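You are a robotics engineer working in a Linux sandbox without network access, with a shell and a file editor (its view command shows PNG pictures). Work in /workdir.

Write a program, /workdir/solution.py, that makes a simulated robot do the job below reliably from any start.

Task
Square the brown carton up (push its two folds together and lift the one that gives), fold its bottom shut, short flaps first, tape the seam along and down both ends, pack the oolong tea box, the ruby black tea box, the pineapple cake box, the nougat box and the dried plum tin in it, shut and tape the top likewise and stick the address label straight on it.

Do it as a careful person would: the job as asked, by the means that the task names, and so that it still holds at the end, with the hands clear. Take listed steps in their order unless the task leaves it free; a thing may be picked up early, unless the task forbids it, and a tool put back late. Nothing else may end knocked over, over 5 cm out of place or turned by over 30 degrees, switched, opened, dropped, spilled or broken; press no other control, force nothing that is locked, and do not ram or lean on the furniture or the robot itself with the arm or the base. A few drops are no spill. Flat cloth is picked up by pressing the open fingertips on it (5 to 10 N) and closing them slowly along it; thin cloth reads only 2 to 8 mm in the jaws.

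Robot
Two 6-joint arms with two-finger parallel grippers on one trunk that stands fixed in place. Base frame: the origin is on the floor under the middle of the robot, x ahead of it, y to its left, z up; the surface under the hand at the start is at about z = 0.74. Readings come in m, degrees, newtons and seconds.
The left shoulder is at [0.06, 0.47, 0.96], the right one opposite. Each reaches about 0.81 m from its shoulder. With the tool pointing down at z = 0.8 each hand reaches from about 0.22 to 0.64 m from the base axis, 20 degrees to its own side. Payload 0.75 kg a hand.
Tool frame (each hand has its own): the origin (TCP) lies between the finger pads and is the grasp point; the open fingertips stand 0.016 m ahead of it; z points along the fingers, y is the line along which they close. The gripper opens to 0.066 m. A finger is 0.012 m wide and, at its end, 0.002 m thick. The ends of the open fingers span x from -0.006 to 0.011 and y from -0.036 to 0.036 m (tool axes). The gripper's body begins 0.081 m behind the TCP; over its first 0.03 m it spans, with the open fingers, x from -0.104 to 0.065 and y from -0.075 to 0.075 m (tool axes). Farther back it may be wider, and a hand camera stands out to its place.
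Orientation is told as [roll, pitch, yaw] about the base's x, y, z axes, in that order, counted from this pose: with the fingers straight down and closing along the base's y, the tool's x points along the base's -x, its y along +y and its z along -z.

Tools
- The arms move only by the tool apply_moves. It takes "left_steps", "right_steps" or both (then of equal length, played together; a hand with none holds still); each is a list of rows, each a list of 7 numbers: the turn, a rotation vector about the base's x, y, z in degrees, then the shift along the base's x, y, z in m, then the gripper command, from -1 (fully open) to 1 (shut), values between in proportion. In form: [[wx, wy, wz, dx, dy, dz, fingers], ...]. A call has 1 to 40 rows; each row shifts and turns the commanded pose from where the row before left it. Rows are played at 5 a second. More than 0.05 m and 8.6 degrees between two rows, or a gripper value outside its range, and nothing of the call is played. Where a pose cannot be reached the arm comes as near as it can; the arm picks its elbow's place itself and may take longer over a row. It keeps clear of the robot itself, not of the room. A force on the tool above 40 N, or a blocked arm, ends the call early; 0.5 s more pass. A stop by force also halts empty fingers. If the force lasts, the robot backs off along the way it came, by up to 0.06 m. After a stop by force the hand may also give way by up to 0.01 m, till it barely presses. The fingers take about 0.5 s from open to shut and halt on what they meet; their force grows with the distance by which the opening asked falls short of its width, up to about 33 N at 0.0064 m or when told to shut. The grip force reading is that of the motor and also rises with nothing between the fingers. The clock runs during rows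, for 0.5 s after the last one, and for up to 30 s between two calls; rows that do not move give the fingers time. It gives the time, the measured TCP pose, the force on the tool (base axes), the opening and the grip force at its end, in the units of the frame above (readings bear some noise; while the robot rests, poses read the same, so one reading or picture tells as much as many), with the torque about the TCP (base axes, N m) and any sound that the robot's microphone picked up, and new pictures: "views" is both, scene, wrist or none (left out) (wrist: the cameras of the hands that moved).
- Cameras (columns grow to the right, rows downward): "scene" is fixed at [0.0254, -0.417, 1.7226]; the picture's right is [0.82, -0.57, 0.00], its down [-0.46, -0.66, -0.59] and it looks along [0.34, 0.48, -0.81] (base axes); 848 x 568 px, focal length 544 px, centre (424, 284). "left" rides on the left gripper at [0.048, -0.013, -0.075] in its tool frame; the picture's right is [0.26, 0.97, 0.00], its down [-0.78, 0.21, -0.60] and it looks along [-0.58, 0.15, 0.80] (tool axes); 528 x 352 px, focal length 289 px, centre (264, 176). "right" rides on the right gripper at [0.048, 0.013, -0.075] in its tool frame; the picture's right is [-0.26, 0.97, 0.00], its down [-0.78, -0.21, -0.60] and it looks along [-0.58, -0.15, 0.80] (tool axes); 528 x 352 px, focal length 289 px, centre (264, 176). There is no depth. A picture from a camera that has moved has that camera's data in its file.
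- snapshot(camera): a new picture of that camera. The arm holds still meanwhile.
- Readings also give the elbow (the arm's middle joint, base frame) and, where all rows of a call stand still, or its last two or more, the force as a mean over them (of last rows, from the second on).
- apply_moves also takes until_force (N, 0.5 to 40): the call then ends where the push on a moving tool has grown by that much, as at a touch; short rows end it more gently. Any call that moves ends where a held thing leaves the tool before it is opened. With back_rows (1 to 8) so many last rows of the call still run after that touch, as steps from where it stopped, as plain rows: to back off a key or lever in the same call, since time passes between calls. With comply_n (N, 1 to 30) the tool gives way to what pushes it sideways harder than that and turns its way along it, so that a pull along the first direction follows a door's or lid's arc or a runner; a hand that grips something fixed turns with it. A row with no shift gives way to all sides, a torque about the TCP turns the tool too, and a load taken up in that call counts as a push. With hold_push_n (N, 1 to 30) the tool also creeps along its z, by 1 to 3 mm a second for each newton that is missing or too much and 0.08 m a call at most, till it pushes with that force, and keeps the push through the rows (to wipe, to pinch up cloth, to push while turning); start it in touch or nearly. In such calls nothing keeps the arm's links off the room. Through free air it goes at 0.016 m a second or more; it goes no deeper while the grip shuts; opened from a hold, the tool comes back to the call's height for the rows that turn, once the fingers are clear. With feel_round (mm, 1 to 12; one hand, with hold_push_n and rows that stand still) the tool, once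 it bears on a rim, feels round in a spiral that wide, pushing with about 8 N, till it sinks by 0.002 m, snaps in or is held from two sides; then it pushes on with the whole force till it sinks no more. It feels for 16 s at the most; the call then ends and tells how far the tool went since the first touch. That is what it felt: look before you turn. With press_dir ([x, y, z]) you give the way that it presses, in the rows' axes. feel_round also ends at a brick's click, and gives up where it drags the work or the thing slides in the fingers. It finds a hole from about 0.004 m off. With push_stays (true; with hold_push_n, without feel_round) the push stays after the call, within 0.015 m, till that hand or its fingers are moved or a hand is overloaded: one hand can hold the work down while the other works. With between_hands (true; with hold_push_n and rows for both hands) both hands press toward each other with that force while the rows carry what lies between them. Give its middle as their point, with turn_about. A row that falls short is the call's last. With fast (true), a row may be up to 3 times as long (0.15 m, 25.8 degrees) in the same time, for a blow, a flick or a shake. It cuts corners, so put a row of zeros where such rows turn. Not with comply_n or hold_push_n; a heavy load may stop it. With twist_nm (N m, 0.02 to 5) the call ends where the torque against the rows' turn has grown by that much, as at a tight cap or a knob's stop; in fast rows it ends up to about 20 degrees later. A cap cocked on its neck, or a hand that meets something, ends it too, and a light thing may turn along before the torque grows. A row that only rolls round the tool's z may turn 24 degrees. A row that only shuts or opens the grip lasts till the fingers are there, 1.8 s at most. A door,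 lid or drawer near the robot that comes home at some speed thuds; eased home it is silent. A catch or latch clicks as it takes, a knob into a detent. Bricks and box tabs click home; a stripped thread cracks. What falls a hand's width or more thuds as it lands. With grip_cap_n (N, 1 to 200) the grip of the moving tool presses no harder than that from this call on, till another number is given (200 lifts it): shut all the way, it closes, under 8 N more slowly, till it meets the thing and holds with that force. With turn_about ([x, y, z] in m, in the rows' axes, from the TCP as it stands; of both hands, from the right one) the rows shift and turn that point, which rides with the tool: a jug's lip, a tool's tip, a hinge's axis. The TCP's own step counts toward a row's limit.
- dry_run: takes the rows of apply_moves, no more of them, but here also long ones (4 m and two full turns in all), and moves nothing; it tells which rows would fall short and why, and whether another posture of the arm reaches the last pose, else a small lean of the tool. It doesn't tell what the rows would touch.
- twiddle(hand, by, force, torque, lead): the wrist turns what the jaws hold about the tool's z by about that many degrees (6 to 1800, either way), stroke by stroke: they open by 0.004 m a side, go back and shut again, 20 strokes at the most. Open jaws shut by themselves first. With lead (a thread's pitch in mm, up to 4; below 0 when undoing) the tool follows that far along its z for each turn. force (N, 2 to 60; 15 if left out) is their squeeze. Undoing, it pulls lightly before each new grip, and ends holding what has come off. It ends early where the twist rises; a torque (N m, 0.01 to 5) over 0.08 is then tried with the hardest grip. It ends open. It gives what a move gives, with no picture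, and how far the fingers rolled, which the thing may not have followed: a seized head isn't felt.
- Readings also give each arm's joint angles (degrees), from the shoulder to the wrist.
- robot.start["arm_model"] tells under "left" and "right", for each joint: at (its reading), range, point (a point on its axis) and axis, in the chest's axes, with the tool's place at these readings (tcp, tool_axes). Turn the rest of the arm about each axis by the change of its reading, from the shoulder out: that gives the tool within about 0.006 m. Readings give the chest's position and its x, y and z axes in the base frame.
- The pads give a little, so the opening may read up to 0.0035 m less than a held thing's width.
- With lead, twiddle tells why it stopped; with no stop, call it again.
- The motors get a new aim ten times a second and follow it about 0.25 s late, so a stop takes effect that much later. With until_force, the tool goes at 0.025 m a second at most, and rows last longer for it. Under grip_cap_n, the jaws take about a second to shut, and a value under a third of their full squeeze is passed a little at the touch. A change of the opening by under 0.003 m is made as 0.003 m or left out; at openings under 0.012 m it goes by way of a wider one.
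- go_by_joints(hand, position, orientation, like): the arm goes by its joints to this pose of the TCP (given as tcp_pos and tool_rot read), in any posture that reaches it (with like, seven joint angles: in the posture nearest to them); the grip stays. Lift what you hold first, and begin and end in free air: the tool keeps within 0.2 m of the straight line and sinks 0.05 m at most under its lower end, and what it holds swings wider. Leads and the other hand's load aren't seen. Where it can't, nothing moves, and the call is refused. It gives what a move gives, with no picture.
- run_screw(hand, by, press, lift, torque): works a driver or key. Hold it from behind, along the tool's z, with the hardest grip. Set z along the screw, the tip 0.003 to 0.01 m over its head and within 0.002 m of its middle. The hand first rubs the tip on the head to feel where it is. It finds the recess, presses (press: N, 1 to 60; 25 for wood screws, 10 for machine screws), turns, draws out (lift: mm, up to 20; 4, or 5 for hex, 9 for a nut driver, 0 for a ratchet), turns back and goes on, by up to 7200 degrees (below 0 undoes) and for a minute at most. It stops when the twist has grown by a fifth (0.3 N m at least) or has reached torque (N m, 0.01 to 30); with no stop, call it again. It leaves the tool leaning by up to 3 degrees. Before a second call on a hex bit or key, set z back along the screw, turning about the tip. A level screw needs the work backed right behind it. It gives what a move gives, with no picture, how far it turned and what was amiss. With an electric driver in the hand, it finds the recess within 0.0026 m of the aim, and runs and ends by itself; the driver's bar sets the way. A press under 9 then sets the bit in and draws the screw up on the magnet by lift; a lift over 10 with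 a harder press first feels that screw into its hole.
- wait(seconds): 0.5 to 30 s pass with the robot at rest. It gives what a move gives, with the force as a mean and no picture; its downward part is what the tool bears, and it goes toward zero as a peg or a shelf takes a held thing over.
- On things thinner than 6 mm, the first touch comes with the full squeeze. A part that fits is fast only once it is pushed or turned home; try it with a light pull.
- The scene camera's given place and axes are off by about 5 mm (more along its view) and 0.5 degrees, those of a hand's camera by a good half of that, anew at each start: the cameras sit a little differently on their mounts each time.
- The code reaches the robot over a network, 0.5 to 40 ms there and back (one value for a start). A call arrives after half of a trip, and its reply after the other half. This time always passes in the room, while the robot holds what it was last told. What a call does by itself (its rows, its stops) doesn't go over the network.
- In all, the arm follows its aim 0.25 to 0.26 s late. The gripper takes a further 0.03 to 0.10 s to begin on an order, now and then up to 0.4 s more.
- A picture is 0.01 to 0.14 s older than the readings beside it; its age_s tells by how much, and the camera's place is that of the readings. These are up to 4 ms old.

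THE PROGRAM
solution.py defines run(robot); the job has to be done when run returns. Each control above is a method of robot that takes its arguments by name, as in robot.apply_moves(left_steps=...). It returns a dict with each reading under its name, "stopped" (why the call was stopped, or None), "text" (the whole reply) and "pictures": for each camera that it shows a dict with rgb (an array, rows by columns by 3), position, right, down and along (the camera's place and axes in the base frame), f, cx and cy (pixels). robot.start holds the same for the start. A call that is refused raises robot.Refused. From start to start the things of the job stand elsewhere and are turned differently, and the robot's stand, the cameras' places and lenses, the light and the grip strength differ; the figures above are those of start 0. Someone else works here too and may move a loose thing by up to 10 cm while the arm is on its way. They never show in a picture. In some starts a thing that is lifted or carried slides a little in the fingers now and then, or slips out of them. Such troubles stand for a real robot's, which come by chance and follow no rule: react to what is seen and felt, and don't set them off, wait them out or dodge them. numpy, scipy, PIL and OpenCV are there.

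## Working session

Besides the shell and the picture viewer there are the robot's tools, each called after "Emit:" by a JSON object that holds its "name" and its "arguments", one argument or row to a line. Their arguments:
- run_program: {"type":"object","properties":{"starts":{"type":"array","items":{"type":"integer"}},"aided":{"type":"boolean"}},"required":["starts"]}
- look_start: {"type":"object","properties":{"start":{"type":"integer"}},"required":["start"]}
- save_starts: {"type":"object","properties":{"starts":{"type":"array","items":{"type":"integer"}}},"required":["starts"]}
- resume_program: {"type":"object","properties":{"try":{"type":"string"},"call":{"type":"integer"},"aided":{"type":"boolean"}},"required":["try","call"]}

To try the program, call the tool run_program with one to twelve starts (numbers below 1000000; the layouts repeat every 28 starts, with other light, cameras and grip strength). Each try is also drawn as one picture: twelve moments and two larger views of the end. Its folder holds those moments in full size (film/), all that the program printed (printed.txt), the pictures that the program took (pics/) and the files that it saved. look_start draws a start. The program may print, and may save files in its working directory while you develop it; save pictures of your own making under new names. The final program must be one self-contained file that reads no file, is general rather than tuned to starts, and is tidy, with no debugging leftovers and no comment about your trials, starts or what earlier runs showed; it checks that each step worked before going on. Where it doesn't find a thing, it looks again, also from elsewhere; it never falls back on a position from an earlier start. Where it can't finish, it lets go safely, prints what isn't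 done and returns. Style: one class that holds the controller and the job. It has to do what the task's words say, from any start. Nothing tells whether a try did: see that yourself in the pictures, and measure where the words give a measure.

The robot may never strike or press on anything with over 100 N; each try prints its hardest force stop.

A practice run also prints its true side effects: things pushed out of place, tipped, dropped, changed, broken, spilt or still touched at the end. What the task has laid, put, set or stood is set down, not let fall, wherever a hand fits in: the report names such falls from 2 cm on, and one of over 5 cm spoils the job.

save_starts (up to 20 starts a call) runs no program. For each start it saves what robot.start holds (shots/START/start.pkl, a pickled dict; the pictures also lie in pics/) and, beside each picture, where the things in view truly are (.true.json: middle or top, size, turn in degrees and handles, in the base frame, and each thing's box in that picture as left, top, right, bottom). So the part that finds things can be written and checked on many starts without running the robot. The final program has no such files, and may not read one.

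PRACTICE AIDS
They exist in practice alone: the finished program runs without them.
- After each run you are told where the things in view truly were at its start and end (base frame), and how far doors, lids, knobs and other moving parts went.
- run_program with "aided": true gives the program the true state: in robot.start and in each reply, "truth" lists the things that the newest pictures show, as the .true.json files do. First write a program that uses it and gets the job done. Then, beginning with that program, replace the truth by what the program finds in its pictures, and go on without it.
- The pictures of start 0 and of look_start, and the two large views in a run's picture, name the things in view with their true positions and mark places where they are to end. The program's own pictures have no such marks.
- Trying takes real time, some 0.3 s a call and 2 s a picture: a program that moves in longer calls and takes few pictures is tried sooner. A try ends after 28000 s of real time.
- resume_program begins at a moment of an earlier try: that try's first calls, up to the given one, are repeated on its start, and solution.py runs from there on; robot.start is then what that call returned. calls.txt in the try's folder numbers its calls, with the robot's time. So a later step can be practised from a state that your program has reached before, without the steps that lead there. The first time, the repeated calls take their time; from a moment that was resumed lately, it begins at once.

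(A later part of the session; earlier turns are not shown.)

```bash
cd /workdir && ls && wc -l src/*.py dev/run.py dev/sim.py && cat build.sh && cat src/a_head.py
```

```text
build.sh
crop.py
dev
last.sh
mont.py
pics
runs
shots
show.sh
solution.py
src
start0
v
  227 src/a_head.py
   97 src/b_vision.py
  201 src/b_wfit.py
  239 src/c_ctl.py
  175 src/d_square.py
  251 src/e_fold.py
  162 src/f_pack.py
   71 dev/run.py
   62 dev/sim.py
 1485 total
#!/bin/bash
cd /workdir; cat $(ls src/*.py | sort) > dev/built.py
"""Erects a flat carton, tapes its bottom, packs it, tapes its top and labels it."""
import itertools
import re

import cv2
import numpy as np
from scipy import sparse
from scipy.optimize import least_squares
from scipy.spatial.transform import Rotation

HANDS = ("left", "right")
SIDE = {"left": 1, "right": -1}
X, Y, Z = np.eye(3)
TABLE = 0.74

# Arm: link lengths, joint ranges, and the lag of its soft joints (degrees).
UPPER_ARM = np.array([0.06, 0.0, 0.3])
FOREARM = 0.3
HAND = 0.1998
STRETCH = 0.597
LOW = np.array([-175.0, -104, 2, -175, -105, -175])
HIGH = np.array([175.0, 70, 178, 175, 126, 175])
FRICTION = np.array([0.22, 0.43, 0.50, 0.32, 0.25, 0.27])
FRICTION_PER_NM = np.array([0, 0.085, 0, 0, 0, 0])
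SAG_PER_NM = np.array([0, 0.17, 0.09, 0.53, 0.47, 0])
YIELD_PER_NM = np.array([0.36, 0.36, 0.36, 0.8, 0.8, 0.8])
OPEN = 0.066

# Postures of the left arm (mirrored for the right one) that show each joint's error to its camera.
SURVEY = np.array([(15, -30, 145, -105, 45, -95), (-50, 5, 60, -20, 85, -70), (25, 15, 115, -75, 110, -5),
                   (-55, -35, 145, 35, 25, -30), (20, 5, 140, -90, 105, 40), (-55, 5, 65, 30, 105, 55),
                   (25, 10, 110, -60, 90, 85), (-55, 0, 50, 30, 85, 145), (-50, -40, 140, 95, 45, 40),
                   (-45, 15, 55, -10, 80, -80)], float)
# How far the cameras' mounts (left, right, scene: degrees, m) and the joints' zeros (degrees) may be off.
SPREAD = np.r_[np.repeat([0.25, 0.003, 0.25, 0.003, 0.5, 0.006], 3), [1.2, 0.4, 0.5, 2.5, 1.5, 1.8] * 2]
REST = np.array([-5, -25, 115, 0, 90, -5], float)

# Carton: half its inner length and width, its card, and the heights of its walls and flaps.
HALF_LENGTH, HALF_WIDTH, CARD, WALL, FLAP, LEG = 0.11, 0.075, 0.0035, 0.101, 0.075, 0.0755
FLAT = 2.0
END = HALF_LENGTH + CARD

# Tape gun, in its own frame: where its handle is held, and its nose on the table. Its roller's radius.
GRIP, NOSE, ROLLER = np.array([-0.2246, 0.0323, 0]), np.array([0.008, 0, -0.029]), 0.012
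# How far it can tilt between the jaws (degrees), and how deep the roller is aimed into the card beyond that.
PLAY, PRESS = 6.5, 0.016
# How far the laden wrist lets the roller stray sideways, per degree of the gun's slope.
FLEX = 0.0003

# Ranges of hue, saturation and brightness.
COLOURS = {"card": (20, 43, 0.24, 0.7, 0.14, 1), "red": (-12, 13, 0.4, 1, 0.14, 1), "pink": (-50, 6, 0.14, 0.38, 0.35, 1),
           "green": (75, 175, 0.2, 1, 0.2, 0.56), "yellow": (35, 62, 0.55, 1, 0.25, 1), "blue": (200, 245, 0.25, 1, 0.2, 1),
           "amber": (13, 43, 0.2, 1, 0.14, 1), "white": (0, 360, 0, 0.09, 0.58, 1), "table": (80, 185, 0.085, 0.28, 0.4, 1)}
# The goods: colour, length, width, height, and place in the carton.
GOODS = {"oolong tea box": ("green", (0.09, 0.052, 0.038), (0.043, -0.052)),
         "ruby black tea box": ("red", (0.09, 0.052, 0.038), (0.043, 0.052)),
         "pineapple cake box": ("yellow", (0.068, 0.052, 0.034), (-0.042, -0.069)),
         "nougat box": ("pink", (0.068, 0.052, 0.034), (-0.042, 0.006)),
         "dried plum tin": ("blue", (0.055, 0.055, 0.038), (-0.04, 0.075))}
BOARD = TABLE + 0.007


class Trouble(Exception):
    """A step did not work out."""


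def vec(*values):
    return np.array(values, float)


def unit(v):
    v = np.asarray(v, float)
    return v / np.linalg.norm(v, axis=-1, keepdims=True)


def sin(degrees):
    return np.sin(np.radians(degrees))


def cos(degrees):
    return np.cos(np.radians(degrees))


def wrap(degrees, period=360):
    return (degrees + period / 2) % period - period / 2


def pose(position=(0, 0, 0), axes=None):
    T = np.eye(4)
    T[:3, 3] = position
    if axes is not None:
        T[:3, :3] = axes
    return T


def shift(x=0.0, y=0.0, z=0.0):
    return pose((x, y, z))


def turn(axis, degrees):
    x, y, z = axis
    K = np.array([[0, -z, y], [z, 0, -x], [-y, x, 0]])
    return pose(axes=np.eye(3) + sin(degrees) * K + (1 - cos(degrees)) * K @ K)


def turn_about(point, axis, degrees):
    return pose(point) @ turn(axis, degrees) @ pose(-np.asarray(point))


def inverse(T):
    return pose(-T[:3, :3].T @ T[:3, 3], T[:3, :3].T)


def apply(T, points):
    return np.asarray(points, float) @ T[:3, :3].T + T[:3, 3]


def yaw_of(T):
    return np.degrees(np.arctan2(T[1, 0], T[0, 0]))


def difference(A, B):
    """Turn (rotation vector, degrees) and shift that lead from pose A to pose B."""
    rotation = Rotation.from_matrix(B[:3, :3] @ A[:3, :3].T).as_rotvec(degrees=True)
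    return np.r_[rotation, B[:3, 3] - A[:3, 3]]


def advanced(A, step):
    return pose(A[:3, 3] + step[3:], Rotation.from_rotvec(step[:3], degrees=True).as_matrix() @ A[:3, :3])


def tool(point, along, camera, depth=0.0):
    """Hand pose with the fingers pointing `along`, the camera's side toward `camera`,
    and the point `depth` ahead of the TCP at `point`."""
    z = unit(along)
    y = unit(np.cross(z, camera))
    return pose(np.asarray(point) - depth * z, np.column_stack([np.cross(y, z), y, z]))


def tip(point, along, camera, press=None):
    """Hand pose with the fingers' end at `point`, or with its leading edge there when moving along `press`."""
    T = tool(point, along, camera, 0.016) @ shift(x=-0.0025)
    return T if press is None else pose(-0.0085 * abs(T[:3, 0] @ press) * press) @ T


def bearing(azimuth, pitch):
    """The direction at this azimuth, pitched down."""
    return vec(cos(azimuth) * cos(pitch), sin(azimuth) * cos(pitch), -sin(pitch))


DOWN = tool((0, 0, 0), -Z, -X)


def links(hand, q):
    """TCP pose, and each joint's axis and a point on it."""
    shoulder = shift(0.06, 0.47 * SIDE[hand], 0.96) @ turn(Z, q[0])
    elbow = shoulder @ turn(Y, q[1]) @ pose(UPPER_ARM) @ turn(Y, q[2])
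    wrist = elbow @ shift(z=FOREARM) @ turn(Z, q[3])
    tcp = wrist @ turn(Y, q[4]) @ turn(Z, q[5]) @ shift(z=HAND)
    axes = np.array([Z, shoulder[:3, 1], shoulder[:3, 1], elbow[:3, 2], wrist[:3, 1], tcp[:3, 2]])
    return tcp, axes, np.array([T[:3, 3] for T in (shoulder, shoulder, elbow, wrist, wrist, wrist)])


def forward(hand, q):
    return links(hand, q)[0]


def postures(hand, T):
    """The two wrist postures for a TCP pose, and how much nearer it is than full stretch."""
    w = T[:3, 3] - HAND * T[:3, 2] - (0.06, 0.47 * SIDE[hand], 0.96)
    upper = np.linalg.norm(UPPER_ARM)
    crank = np.degrees(np.arctan2(UPPER_ARM[0], UPPER_ARM[2]))
    bend = np.degrees(np.arccos(np.clip((w @ w - upper ** 2 - FOREARM ** 2) / (2 * upper * FOREARM), -1, 1)))
    lift = np.degrees(np.arctan2(np.hypot(w[0], w[1]), w[2])
                      - np.arctan2(FOREARM * sin(bend), upper + FOREARM * cos(bend)))
    arm = [np.degrees(np.arctan2(w[1], w[0])), lift - crank, bend + crank]
    M = inverse(turn(Z, arm[0]) @ turn(Y, lift + bend)) @ T
    a, b, c = np.degrees([np.arctan2(M[1, 2], M[0, 2]), np.arccos(np.clip(M[2, 2], -1, 1)),
                          np.arctan2(M[2, 1], -M[2, 0])])
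    return [vec(*arm, a, b, c), vec(*arm, wrap(a + 180), -b, wrap(c + 180))], STRETCH - np.linalg.norm(w)


def follow(hand, q, path):
    """Joint angles along closely spaced poses, and the least room that the joints keep (degrees)."""
    angles, room = [], 90.0
    for T in path:
        options, slack = postures(hand, T)
        q = min((q + wrap(o - q) for o in options), key=lambda o: np.abs(o - q).sum())
        room = min(room, (q - LOW).min(), (HIGH - q).min(), slack * 1000)
        angles.append(q)
    return angles, room


def subdivide(start, goals, step=0.02, angle=5.0):
    path = []
    for goal in goals:
        d = difference(start, goal)
        n = int(max(np.linalg.norm(d[:3]) / angle, np.linalg.norm(d[3:]) / step)) + 1
        path += [advanced(start, d * k / n) for k in range(1, n + 1)]
        start = goal
    return path


def room_along(hand, q, path):
    """The least room along a path from the angles q. A straight wrist counts as a limit, too."""
    angles, room = follow(hand, q, subdivide(forward(hand, q), path))
    return min(room, np.abs(np.array(angles)[:, 4]).min() - 6)


def best_posture(hand, path):
    """The posture at the path's first pose that keeps the most room along the path, and that room."""
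    return max(((q, room_along(hand, q, path)) for q in postures(hand, path[0])[0]), key=lambda pair: pair[1])


def easiest(hand, options, path_for):
    """The first of the options whose path leaves the arm ample room, or else the one that leaves the most."""
    return max(options, key=lambda option: min(best_posture(hand, path_for(option))[1], 12))


def gravity_torques(hand, q):
    tcp, axes, points = links(hand, q)
    masses = [(1, (points[1] + points[2]) / 2, 0.8), (2, (points[2] + points[3]) / 2, 0.8),
              (4, apply(tcp, (0, 0, -0.16)), 0.4), (5, apply(tcp, (-0.012, 0, -0.105)), 0.6)]
    return sum((np.cross(at - points, -9.8 * kg * Z) * axes).sum(1) * (np.arange(6) <= last)
               for last, at, kg in masses)
```

```bash
cd /workdir && cat src/b_vision.py src/b_wfit.py
```

```text
# ---------------------------------------------------------------------- cameras
# A view is a dict: rgb, pose (camera to base), f and centre (pixels).


def camera_pose(picture):
    axes = np.column_stack([picture["right"], picture["down"], picture["along"]])
    return pose(picture["position"], Rotation.from_matrix(axes).as_matrix())


def project(view, points):
    """Pixels of points, and their depth."""
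    local = apply(inverse(view["pose"]), points)
    return view["centre"] + view["f"] * local[..., :2] / np.maximum(local[..., 2:], 0.01), local[..., 2]


def sight(view, pixels):
    """Directions in which pixels look."""
    flat = (np.asarray(pixels, float) - view["centre"]) / view["f"]
    return unit(np.concatenate([flat, np.ones_like(flat[..., :1])], -1) @ view["pose"][:3, :3].T)


def feature_tracks(views):
    """Features seen in three or more views: each sighting's view, feature and pixel."""
    sift, pixels, marks = cv2.SIFT_create(1500, contrastThreshold=0.02), [], []
    for view in views:
        lit = cv2.dilate(view["rgb"].max(2), np.ones((9, 9))) > 90
        keys, found = sift.detectAndCompute(cv2.cvtColor(view["rgb"], cv2.COLOR_RGB2GRAY), np.uint8(lit))
        pixels.append(np.array([key.pt for key in keys]) - 0.25)
        marks.append(np.sqrt(found / found.sum(1, keepdims=True)))
    first, pairs = np.cumsum([0] + [len(p) for p in pixels]), []
    for i, j in itertools.combinations(range(len(views)), 2):
        likeness = marks[i] @ marks[j].T
        a, b = np.arange(len(likeness)), likeness.argmax(1)
        second, best = np.partition(likeness, -2, 1)[:, -2:].T
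        across = unit(np.cross(sight(views[i], pixels[i]), views[j]["pose"][:3, 3] - views[i]["pose"][:3, 3]))
        keep = ((likeness.argmax(0)[b] == a) & (1 - best < 0.6 * (1 - second))
                & (np.abs((across * sight(views[j], pixels[j][b])).sum(1)) < 0.2)
                & (np.linalg.norm(pixels[i] - pixels[j][b], axis=1) > 6))
        a, b = a[keep], b[keep]
        if len(a) >= 12:
            flat = [(pixels[k][n] - views[k]["centre"]) / views[k]["f"] for k, n in ((i, a), (j, b))]
            agree = cv2.findEssentialMat(*flat, np.eye(3), cv2.RANSAC, 0.999, 0.0035)[1]
            if agree is not None and agree.sum() >= 12:
                pairs.append(np.c_[first[i] + a, first[j] + b][agree.ravel() > 0])
    if not pairs:
        raise Trouble("the cameras find nothing to calibrate on")
    pairs = np.concatenate(pairs)
    graph = sparse.coo_matrix((np.ones(len(pairs)), tuple(pairs.T)), shape=(first[-1], first[-1]))
    feature = sparse.csgraph.connected_components(graph, directed=False)[1]
    keep = np.bincount(feature)[feature] >= 3
    seen_in = np.repeat(np.arange(len(views)), np.diff(first))
    return seen_in[keep], np.unique(feature[keep], return_inverse=True)[1], np.concatenate(pixels)[keep]


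def bundle(views, cameras, spread):
    """Bundle adjustment of the errors (zero, give or take `spread`) that `cameras` turns into the views' poses.
    Returns them with their covariance."""
    seen_in, feature, pixels = feature_tracks(views)
    f = np.array([view["f"] for view in views])[seen_in, None]
    flat = (pixels - np.array([view["centre"] for view in views])[seen_in]) / f
    n, errors = len(views), np.zeros(len(spread))
    per_feature = sparse.csr_matrix((np.ones(len(feature)), (feature, np.arange(len(feature)))))
    play = np.tile([0.08, 0.08, 0.08, 0.0006, 0.0006, 0.0006], n)
    wobble, poses = np.zeros(6 * n), cameras(errors)
    basis = np.array([np.concatenate([difference(a, b) for a, b in zip(poses, cameras(0.1 * step))])
                      for step in np.diag(spread)]).T / 0.1
    basis = np.c_[basis, np.diag(play)]
    for scale in (30, 30, 20, 15, 10, 7, 5, 3, 2, 1.5, 1, 1, 0.8, 0.8, 0.8, 0.8):
        poses = np.array([advanced(T, w) for T, w in zip(cameras(errors), wobble.reshape(n, 6))])[seen_in]
        axes, eyes = poses[:, :3, :3], poses[:, :3, 3]
        if scale == 30:
            rays = unit(np.einsum("nij,nj->ni", axes, np.c_[flat, np.ones(len(flat))]))
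            off = np.eye(3) - rays[:, :, None] * rays[:, None, :]
            points = np.linalg.solve((per_feature @ off.reshape(-1, 9)).reshape(-1, 3, 3) + 1e-6 * np.eye(3),
                                     (per_feature @ np.einsum("nij,nj->ni", off, eyes))[..., None])[..., 0]
        offset = points[feature] - eyes
        local = np.einsum("nji,nj->ni", axes, offset)
        depth = np.maximum(local[:, 2:], 0.05)
        miss = (local[:, :2] / depth - flat) * f
        weight = (local[:, 2:] > 0.15) / scale / (1 + (miss ** 2).sum(1, keepdims=True) / scale ** 2)
        by_point = axes.transpose(0, 2, 1)[:, :2] - (local[:, :2] / depth)[:, :, None] * axes[:, None, :, 2]
        by_point *= (weight * f / depth)[:, :, None]
        by_view = np.zeros((len(feature), 2, n, 6))
        by_view[np.arange(len(feature)), :, seen_in] = np.dstack(
            [np.radians(np.cross(by_point, offset[:, None])), -by_point])
        rows = np.dstack([by_view.reshape(-1, 2, 6 * n), (weight * miss)[:, :, None]])
        mixed = (per_feature @ (by_point.transpose(0, 2, 1) @ rows).reshape(len(rows), -1)).reshape(len(points), 3, -1)
        own = (per_feature @ (by_point.transpose(0, 2, 1) @ by_point).reshape(-1, 9)).reshape(-1, 3, 3)
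        solved = np.linalg.solve(own + np.eye(3) * (10 + 1e-5 * np.einsum("nii->n", own))[:, None, None], mixed)
        normal = np.tensordot(rows, rows, ((0, 1), (0, 1))) - np.tensordot(mixed, solved, ((0, 1), (0, 1)))
        covariance = np.linalg.inv(basis.T @ normal[:-1, :-1] @ basis + np.eye(basis.shape[1]))
        step = -covariance @ (basis.T @ normal[:-1, -1] + np.r_[errors / spread, wobble / play])
        points -= solved @ np.r_[basis @ step, 1]
        errors, wobble = errors + spread * step[:len(spread)], wobble + play * step[len(spread):]
    return errors, covariance[:len(spread), :len(spread)] * np.outer(spread, spread)


def hsv_of(view):
    smooth = cv2.GaussianBlur(np.float32(view["rgb"]) / 255, (0, 0), 0.6)
    return cv2.split(cv2.cvtColor(smooth, cv2.COLOR_RGB2HSV))


def evidence(view, colours):
    """Per pixel: 1 for one of these colours, -1 for another, 0 where the dark robot may be in the way."""
    h, s, v = hsv_of(view)
    result = np.float32((v < 0.12) | (v < 0.42) & (s < 0.25)) - 1
    for name in colours:
        h0, h1, s0, s1, v0, v1 = COLOURS[name]
        result[((h - h0) % 360 <= h1 - h0) & (s >= s0) & (s <= s1) & (v >= v0) & (v <= v1)] = 1
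    if colours[0] in ("white", "table"):
        result[result == 0] = -0.6
    return result


def outlines(view, parts):
    """Pixels of the convex parts' corners, and for each part the corners that make its outline."""
    pixels = np.float32(project(view, np.concatenate(parts))[0].clip(-3000, 3000))
    ends = np.cumsum([len(part) for part in parts])
    return pixels, [end - len(part) + cv2.convexHull(pixels[end - len(part):end], returnPoints=False)[:, 0]
                    for part, end in zip(parts, ends)]


def silhouette(view, parts, shrink=1):
    pixels, hulls = outlines(view, parts)
    mask = np.zeros(np.array(view["rgb"].shape[:2]) // shrink, np.uint8)
    for hull in hulls:
        cv2.fillConvexPoly(mask, np.int32(((pixels[hull] + 0.5) / shrink - 0.5) * 16), 1, cv2.LINE_8, 4)
    return mask


def sample(image, pixels):
    return cv2.remap(image, np.float32(pixels), None, cv2.INTER_LINEAR, borderValue=0)


def edge_misses(view, image, shapes, reach):
    """How far out the seen edge lies along the outline of shapes[0] (nan: none there), and how far out
    each further shape moves that outline. Hidden stretches are left out."""
    pixels, hulls = outlines(view, shapes[0])
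    a, b = np.concatenate(hulls), np.concatenate([np.roll(hull, -1) for hull in hulls])
    counts = np.int32(np.linalg.norm(pixels[b] - pixels[a], axis=1).clip(0, 600) / 4 + 0.5)
    t = np.concatenate([(np.arange(n) + 0.5) / max(n, 1) for n in counts])[:, None]
    a, b = np.repeat(a, counts), np.repeat(b, counts)
    if not len(a):
        return np.zeros(0), np.zeros((0, len(shapes) - 1))
    at, out = pixels[a] * (1 - t) + pixels[b] * t, unit(pixels[b] - pixels[a])[:, ::-1] * (1, -1)
    steps = np.arange(-reach - 2.5, reach + 2.6, 0.5)
    lines = at[:, None] + steps[:, None] * out[:, None]
    profile, model = sample(image, lines), sample(np.float32(silhouette(view, shapes[0])), lines)
    free = np.where(steps > 0, np.cumsum((model > 0.5) & (steps > 1.7), 1) == 0, True)
    rise = np.cumsum(profile * free, 1)
    step = 2 * rise[:, 5:-5] - rise[:, :-10] - rise[:, 10:]
    best = (step + 0.1 * rise[:, 5:-5] - 0.02 * np.abs(steps[5:-5])).argmax(1)
    n = np.arange(len(best))
    miss = steps[5 + best] + 0.25 * (rise[n, best + 10] - rise[n, best] + 1)
    miss[step[n, best] < 5.5] = np.nan
    middle = len(steps) // 2
    keep = free[:, middle + 5] & ((np.abs(profile[:, [middle - 5, middle + 5]]).min(1) > 0.5) | np.isfinite(miss))
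    moved = np.array([project(view, np.concatenate(shape))[0] - pixels for shape in shapes[1:]])
    return miss[keep], ((moved[:, a] * (1 - t) + moved[:, b] * t) * out).sum(2).T[keep]


def fit(views, colours, shape, guess, spread, search=True):
    """The values, about guess +- spread, with which the convex parts shape(values) best cover these colours.
    Also returns the share of the outline that lies on an edge, and the values' uncertainty."""
    guess, spread = np.array(guess, float), np.array(spread, float)
    images = [evidence(view, colours) for view in views]
    z = np.zeros(len(guess))
    if search:
        small = [cv2.resize(image, None, fx=0.25, fy=0.25, interpolation=cv2.INTER_AREA) for image in images]
        random, width = np.random.default_rng(0), np.full(len(z), 0.6)

        def cover(candidate):
            parts = shape(guess + spread * candidate)
            return sum((image + 0.5 * (image < 0) * -image)[silhouette(view, parts, 4) > 0].sum()
                       * (np.linalg.norm(parts[0][0] - view["pose"][:3, 3]) / view["f"])
                       for view, image in zip(views, small))

        best = z[None]
        for n in (400, 150, 100, 100):
            best = np.r_[best, best[random.integers(len(best), size=n)] + width * random.normal(size=(n, len(z)))]
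            best = best.clip(-1.3, 1.3)
            best = best[np.argsort([-cover(candidate) for candidate in best])[:6]]
            width = width * 0.45
        z = best[0]
    for reach in (14, 14, 10, 10, 7, 5, 4, 3, 3):
        shapes = [shape(guess + spread * (z + 0.01 * step)) for step in np.eye(len(z) + 1, len(z), -1)]
        miss, moves = map(np.concatenate, zip(*(edge_misses(*pair, shapes, reach) for pair in zip(views, images))))
        found = np.isfinite(miss)
        miss, moves = miss[found], moves[found] * 100
        step = np.zeros(len(z))
        for scale in (reach / 2, reach / 3, reach / 4):
            weight = 0.2 / scale / (1 + ((miss - moves @ step) / scale) ** 2) ** 2
            covariance = np.linalg.inv(moves.T * weight @ moves + np.eye(len(z)))
            step = covariance @ (moves.T * weight @ miss - z)
        z = z + step
    share = (np.abs(miss - moves @ step) < 1.5).sum() / (len(found) + 10)
    return guess + spread * z, share, spread * np.sqrt(np.diag(covariance))


def rim(length, width):
    """Points round a box's or, where length and width are the same, a tin's outline, and the way out at each."""
    if length == width:
        out = np.array([bearing(a, 0) for a in range(0, 360, 9)])
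        return out * length / 2, out
    out = np.repeat([X, Y, -X, -Y], 10, 0)
    return (out + np.tile(np.linspace(-0.9, 0.9, 10), 4)[:, None] * np.cross(Z, out)) * (length / 2, width / 2, 0), out


def match(views, colour, size, guess, spread):
    """The x, y, turn and z, within guess +- spread, of the foot of a printed box or tin: where its colour lies and its
    edges fall on the pictures' edges. Also returns how well colour and edges agree."""
    outline, out = rim(*size[:2])
    top, random = size[2] * Z, np.random.default_rng(0)
    images = [(np.float32(evidence(view, [colour]) > 0), np.log(np.float32(view["rgb"]) + 40)) for view in views]

    def seen(view, image, places, points):
        flat = places[:, :1] + 1j * places[:, 1:2] + np.exp(1j * np.radians(places[:, 2:3])) * (points[:, 0] + 1j * points[:, 1])
        pixels = project(view, np.dstack([flat.real, flat.imag, places[:, 3:] + points[:, 2]]))[0]
        return cv2.remap(image, np.float32(pixels), None, cv2.INTER_LINEAR, borderMode=cv2.BORDER_REPLICATE)

    def scores(places, step):
        tint, edges = np.zeros((2, len(places)))
        for view, (own, light) in zip(views, images):
            eye = apply(inverse(placed(*places[0])), view["pose"][:3, 3])
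            facing, gap = ((eye - outline) * out).sum(1) > 0, max(step, 1.1 * np.linalg.norm(eye) / view["f"])
            inside = np.r_[0.85 * outline + top, 0.5 * outline[::2] + top, outline[facing] + top / 2]
            around = outline + 0.008 * out + ~facing[:, None] * top
            tint += seen(view, own, places, inside).mean(1) - seen(view, own, places, around).mean(1)
            line, way = np.r_[outline + top, outline[facing]], gap * np.r_[out, out[facing]]
            inner, outer = (seen(view, light, places, line + side * way) for side in (-1, 1))
            lit = np.minimum(inner.max(2), outer.max(2)) > np.log(80)
            edges += np.where(lit, np.tanh(np.linalg.norm(inner - outer, axis=2) / 0.45), 0.3).mean(1)
        return tint / len(views), edges / len(views)

    best = np.array([guess], float)
    for count, width, step, weight in ((8000, spread, 0.004, 0), (4000, (0.018, 0.018, 20, 0), 0.0025, 1),
                                       (2000, (0.004, 0.004, 5, 0.005), 0.0015, 2), (800, (0.0015, 0.0015, 1.5, 0.002), 0.001, 2)):
        places = np.r_[best, best[random.integers(len(best), size=count)] + width * random.uniform(-1, 1, (count, 4))]
        tint, edges = scores(places, step)
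        order = np.argsort(-tint - weight * edges)
        best = places[order[:8]]
    return best[0], tint[order[0]], edges[order[0]]


# ---------------------------------------------------------------------- the things' shapes


def block(xs, ys, zs):
    return np.array(list(itertools.product(xs, ys, zs)), float)


def drum(x, y, radius, zs):
    return np.array([(x + radius * cos(a), y + radius * sin(a), z) for a in range(0, 360, 20) for z in zs])


def placed(x, y, yaw, z=0.0):
    return shift(x, y, z) @ turn(Z, yaw)


def corners(skew):
    """The carton's inner corners about its middle: the ends of the front, left, back and right wall."""
    x, y = HALF_WIDTH * sin(skew), HALF_WIDTH * cos(skew)
    return vec((-x, y - HALF_LENGTH, 0), (-x, y + HALF_LENGTH, 0), (x, HALF_LENGTH - y, 0), (x, -HALF_LENGTH - y, 0))


def carton(skew, upper, legs):
    """The standing carton about its foot. upper: its upper flaps' angles; legs: it stands on its lower flaps."""
    ring, top = corners(skew), (LEG if legs else 0.0) + WALL
    parts = []
    for a, b, angle in zip(ring, np.roll(ring, -1, 0), upper):
        along = unit(b - a)
        out = vec(-along[1], along[0], 0)
        up, face = cos(angle) * Z - sin(angle) * out, cos(angle) * out + sin(angle) * Z
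        parts.append(np.array([end + CARD * t * out + z * Z for end in (a, b) for t in (0, 1) for z in (0, top)]))
        parts.append(np.array([end + top * Z + CARD / 2 * out + r * up + CARD * t * face
                               for end in (a + 0.002 * along, b - 0.002 * along) for t in (-0.5, 0.5) for r in (0, FLAP)]))
    return parts


def lying(x, y, yaw, skew):
    """The frame of the carton's foot while it lies on its front wall, whose middle is at x, y."""
    return placed(x, y, yaw) @ shift(LEG + WALL / 2, -HALF_WIDTH * cos(skew),
                                     TABLE + CARD + HALF_WIDTH * sin(skew)) @ turn(Y, -90)


def moved(T, parts):
    return [apply(T, part) for part in parts]


def gun(T):
    """The tape gun's red handle and amber roll. Its frame: on the roller, x toward the nose, y toward the roll."""
    return moved(T, [block((-0.29, -0.1633), (0.022, 0.0426), (-0.0143, 0.0143)), drum(-0.1025, 0.0602, 0.0535, (-0.024, 0.024))])


def label(T):
    return moved(T, [block((-0.057, 0.057), (-0.038, 0.038), (0,))])
```

```bash
cd /workdir && cat src/c_ctl.py
```

```text
class Job:
    """The controller and the job. Poses are true ones; the joints' zero errors are taken out here."""

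    def __init__(self, robot):
        self.robot = robot
        self.reading = robot.start
        self.zero = {hand: np.zeros(6) for hand in HANDS}
        self.trim = {hand: np.zeros(6) for hand in HANDS}
        self.heading = {hand: np.zeros(6) for hand in HANDS}
        self.opening = {hand: OPEN for hand in HANDS}
        self.sent = {hand: self.read_pose(hand) for hand in HANDS}
        self.plan = {hand: self.joints(hand) for hand in HANDS}
        self.mount, self.heard = {}, []

    # ------------------------------------------------------------------ motion

    def call(self, name, **arguments):
        reply = getattr(self.robot, name)(**arguments)
        if "time_s" in reply:
            self.reading = reply
            self.heard += re.findall(r"\w+", "".join(re.findall(r"heard:(.*)", reply["text"])))
        return reply

    @staticmethod
    def joint_signs(hand):
        return vec(-1, 1, 1, -1, 1, -1) if hand == "left" else np.ones(6)

    def read_pose(self, hand):
        rotation = Rotation.from_euler("xyz", self.reading[hand + "_tool_rot"], degrees=True)
        return pose(self.reading[hand + "_tcp_pos"], rotation.as_matrix() @ DOWN[:3, :3])

    def joints(self, hand):
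        rough = np.delete(self.reading[hand + "_joint angles"], 2) * self.joint_signs(hand)
        fine = follow(hand, rough, [self.read_pose(hand)])[0][0]
        return (fine if np.abs(fine - rough).max() < 1 else rough) + self.zero[hand]

    def where(self, hand):
        return forward(hand, self.joints(hand))

    def aim(self, hand):
        return forward(hand, self.plan[hand])

    def width(self, hand):
        return self.reading[hand + "_gripper_width"]

    def command(self, hand, q, previous):
        """The pose to ask for so that the soft, rubbing joints come to rest at the angles q."""
        moving = np.abs(q - previous) > 0.01
        self.heading[hand] = np.where(moving, np.sign(q - previous), self.heading[hand])
        torque = gravity_torques(hand, q)
        lead = self.heading[hand] * (FRICTION + FRICTION_PER_NM * np.abs(torque)) - SAG_PER_NM * torque
        return forward(hand, q - self.zero[hand] + lead + self.trim[hand])

    def pressing(self, hand, T, force):
        """The pose to go to so that the fingers' end, held back at T, presses with this force."""
        q = follow(hand, self.plan[hand], subdivide(self.aim(hand), [T]))[0][-1]
        _, axes, points = links(hand, q)
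        return forward(hand, q + YIELD_PER_NM * (np.cross(axes, apply(T, 0.016 * Z) - points) @ force))

    def move(self, left=None, right=None, speed=0.12, spin=30.0, dwell=0, **options):
        """Takes the hands through their poses in step."""
        goals = {hand: [g] if isinstance(g, np.ndarray) else list(g)
                 for hand, g in zip(HANDS, (left, right)) if g is not None}
        paths = {hand: [self.aim(hand)] for hand in goals}
        for leg in range(max(map(len, goals.values()))):
            starts = {hand: path[-1] for hand, path in paths.items()}
            steps = {hand: difference(starts[hand], g[min(leg, len(g) - 1)]) for hand, g in goals.items()}
            seconds = max(max(np.linalg.norm(s[:3]) / spin, np.linalg.norm(s[3:]) / speed) for s in steps.values())
            n = int(5 * seconds) + 1
            for hand, path in paths.items():
                path += [advanced(starts[hand], steps[hand] * k / n) for k in range(1, n + 1)]
        angles = {}
        for hand, path in paths.items():
            angles[hand], room = follow(hand, self.plan[hand], path[1:])
            if room < -3:
                raise Trouble(f"the {hand} hand cannot reach")
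            angles[hand] += angles[hand][-1:] * dwell
        self.play(angles, **options)

    def play(self, angles, **options):
        """Plays joint angles as rows, splitting what is too long for one row."""
        marks = {hand: [(self.sent[hand], self.plan[hand])] for hand in angles}
        for row in zip(*angles.values()):
            row = {hand: (marks[hand][-1][1], q) for hand, q in zip(angles, row)}
            for part in np.linspace(0, 1, 2 + int(max(np.abs(b - a).max() for a, b in row.values()) / 12))[1:]:
                ends = {hand: a + part * (b - a) for hand, (a, b) in row.items()}
                starts = {hand: marks[hand][-1] for hand in row}
                steps = {hand: difference(starts[hand][0], self.command(hand, q, starts[hand][1]))
                         for hand, q in ends.items()}
                n = 1 + int(max(max(np.linalg.norm(s[:3]) / 8.4, np.linalg.norm(s[3:]) / 0.049) for s in steps.values()))
                for hand, q in ends.items():
                    marks[hand] += [(advanced(starts[hand][0], steps[hand] * k / n), q) for k in range(1, n + 1)]
        for first in range(0, len(next(iter(marks.values()))) - 1, 40):
            parts = {hand: m[first:first + 41] for hand, m in marks.items()}
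            rows = {hand + "_steps": [[*difference(a[0], b[0]).tolist(), 1 - 2 * self.opening[hand] / OPEN]
                                      for a, b in zip(part, part[1:])] for hand, part in parts.items()}
            reply = self.call("apply_moves", **rows, **options)
            short = [hand for hand in parts if f"{hand} hand out of reach" in reply["text"]]
            for hand, part in parts.items():
                self.sent[hand], self.plan[hand] = part[-1]
                if reply["stopped"] or hand in short or np.abs(self.joints(hand) - self.plan[hand]).max() > 40:
                    self.rejoin(hand, [mark[0] for mark in part], reply["stopped"] or "")
            if reply["stopped"] or short:
                raise Trouble(reply["stopped"] or f"the {short[0]} hand is out of reach")

    def rejoin(self, hand, commands, why):
        """After a call that ended early, takes up the pose that the robot now holds as its command."""
        self.plan[hand] = self.joints(hand)
        self.sent[hand] = self.read_pose(hand)
        row = re.search(r"row (\d+)", why)
        if row and "row's line" in why:
            last = min(int(row.group(1)), len(commands) - 1)
            line = subdivide(commands[max(last - 3, 0)], commands[max(last - 2, 1):last + 1], 0.0005)
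            self.sent[hand] = min(line, key=lambda T: np.linalg.norm(T[:3, 3] - self.sent[hand][:3, 3]))

    def settle(self, *hands, at=(0, 0, 0), within=0.002):
        """Trims the commands until this point of hands in free air rests where it is meant to."""
        for _ in range(3):
            off = [hand for hand in hands if np.linalg.norm(apply(self.where(hand), at) - apply(self.aim(hand), at)) > within]
            if not off:
                return
            for hand in off:
                error = np.clip(self.plan[hand] - self.joints(hand), -2, 2)
                lagging = (error * self.heading[hand] >= 0) | (np.abs(error) < 0.1)
                self.trim[hand] = self.trim[hand] + np.where(lagging, error, 0.5 * error)
                self.heading[hand] = np.where(lagging, self.heading[hand], np.sign(error))
            self.play({hand: [self.plan[hand]] for hand in off})

    def jaws(self, left=None, right=None, **options):
        openings = {hand: o for hand, o in zip(HANDS, (left, right)) if o is not None}
        self.opening.update(openings)
        self.play({hand: [self.plan[hand]] * 3 for hand in openings}, **options)

    def swing(self, hand, q):
        """Goes by the joints to the angles q."""
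        self.trim[hand] = np.zeros(6)
        goal = self.command(hand, q, self.plan[hand])
        euler = Rotation.from_matrix(goal[:3, :3] @ DOWN[:3, :3].T).as_euler("xyz", degrees=True)
        self.call("go_by_joints", hand=hand, position=goal[:3, 3].tolist(), orientation=euler.tolist(),
                  like=np.insert(q * self.joint_signs(hand), 2, 0).tolist())
        self.sent[hand], self.plan[hand] = goal, q

    def glide(self, left=None, right=None, **options):
        """Takes the arms evenly to these joint angles (the right arm's are given as the left one's mirror image)."""
        goals = {hand: q * (1 if hand == "left" else self.joint_signs("left"))
                 for hand, q in zip(HANDS, (left, right)) if q is not None}
        n = 2 + int(max(np.abs(q - self.plan[hand]).max() for hand, q in goals.items()) / 8)
        self.play({hand: [*np.linspace(self.plan[hand], q, n)[1:], q, q] for hand, q in goals.items()}, **options)

    def travel(self, left=None, right=None):
        """Takes the hands through free air to their paths' first poses, in postures that suit the rest."""
        straight = {}
        for hand, path in zip(HANDS, (left, right)):
            if path is not None:
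                q, most = best_posture(hand, path)
                if room_along(hand, self.plan[hand], path) > min(6, most - 1):
                    straight[hand] = path[0]
                else:
                    self.swing(hand, q)
        if straight:
            self.move(**straight, speed=0.2, spin=38)

    def park(self, *hands):
        self.travel(**{hand: [forward(hand, REST * self.joint_signs(hand) * self.joint_signs("left"))] for hand in hands})

    # ------------------------------------------------------------------ seeing

    def view(self, camera):
        picture = self.call("snapshot", camera=camera)["pictures"][camera]
        if camera not in self.mount:
            carrier = self.read_pose(camera) if camera in HANDS else pose()
            self.mount[camera] = inverse(carrier) @ camera_pose(picture)
        view = dict(camera=camera, rgb=picture["rgb"], f=picture["f"], pose=self.mount[camera],
                    centre=vec(picture["cx"], picture["cy"]) - 0.5)
        if camera in HANDS:
            view.update(joints=self.joints(camera), pose=self.where(camera) @ self.mount[camera])
        return view

    def survey(self):
        self.glide(REST, REST)
        views = []
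        for k in range(len(SURVEY)):
            self.glide(SURVEY[k], SURVEY[k ^ 1])
            views += [self.view(hand) for hand in HANDS]
        self.glide(REST, REST)
        return views + [self.view("scene")]

    def calibrate(self, views):
        """Finds the joints' zero errors and the cameras' true places from pictures of the room."""
        def unpack(errors):
            parts = errors.reshape(5, 6)
            return (dict(zip(HANDS, parts[3:])),
                    {name: advanced(self.mount[name], e) for name, e in zip((*HANDS, "scene"), parts)})

        def cameras(errors):
            zero, mount = unpack(errors)
            return [forward(v["camera"], v["joints"] + zero[v["camera"]]) @ mount[v["camera"]]
                    if "joints" in v else mount["scene"] for v in views]

        errors, covariance = bundle(views, cameras, SPREAD)
        for view, T in zip(views, cameras(errors)):
            view["pose"] = T
        self.zero, self.mount = unpack(errors)
        for hand in HANDS:
            self.plan[hand] = self.plan[hand] + self.zero[hand]

    def watching(self, hand, target, distance, pitch, swerve=0):
        """A pose from which the hand's camera sees the target clear of the fingers."""
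        azimuth = np.degrees(np.arctan2(target[1] - 0.47 * SIDE[hand], target[0] - 0.06)) + swerve
        along, right = bearing(azimuth, pitch - 10), bearing(azimuth + 90, 0)
        camera = pose(target - distance * bearing(azimuth, pitch), np.column_stack([right, np.cross(along, right), along]))
        return camera @ inverse(self.mount[hand])

    def looks(self, target, hands=HANDS, distance=0.45):
        """Yields more and more views of the target, from ever new places. The right hand keeps out of the scene's view."""
        views = []
        for pitch, swerve, more in ((54, 0, 0), (64, 25, -0.03), (48, -25, 0.03)):
            poses = {}
            for hand, back in itertools.product(hands, (2, 1, 0)):
                aside = swerve if hand == "left" else 25 - swerve
                path = [self.watching(hand, target, distance + more + 0.03 * back, pitch - 7 * back, aside)]
                if best_posture(hand, path)[1] > 3:
                    poses[hand] = path
            if poses:
                self.opening.update(dict.fromkeys(poses, OPEN))
                self.travel(**poses)
                self.jaws(**dict.fromkeys(poses, OPEN))
            views = views + [self.view(camera) for camera in (*poses, "scene")]
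            yield views

    def locate(self, name, looks, colours, shape, guess, spread, within=0.003, least=0.5):
        """Fits the shape to views, taking further ones until it fits well and its first values are certain."""
        for views in looks:
            for widen in (1, 2.5):
                values, share, doubt = fit(views, colours, shape, guess, widen * np.array(spread))
                if share > least and doubt[:2].max() < within:
                    return values
        raise Trouble(f"the {name} is not to be seen")
```

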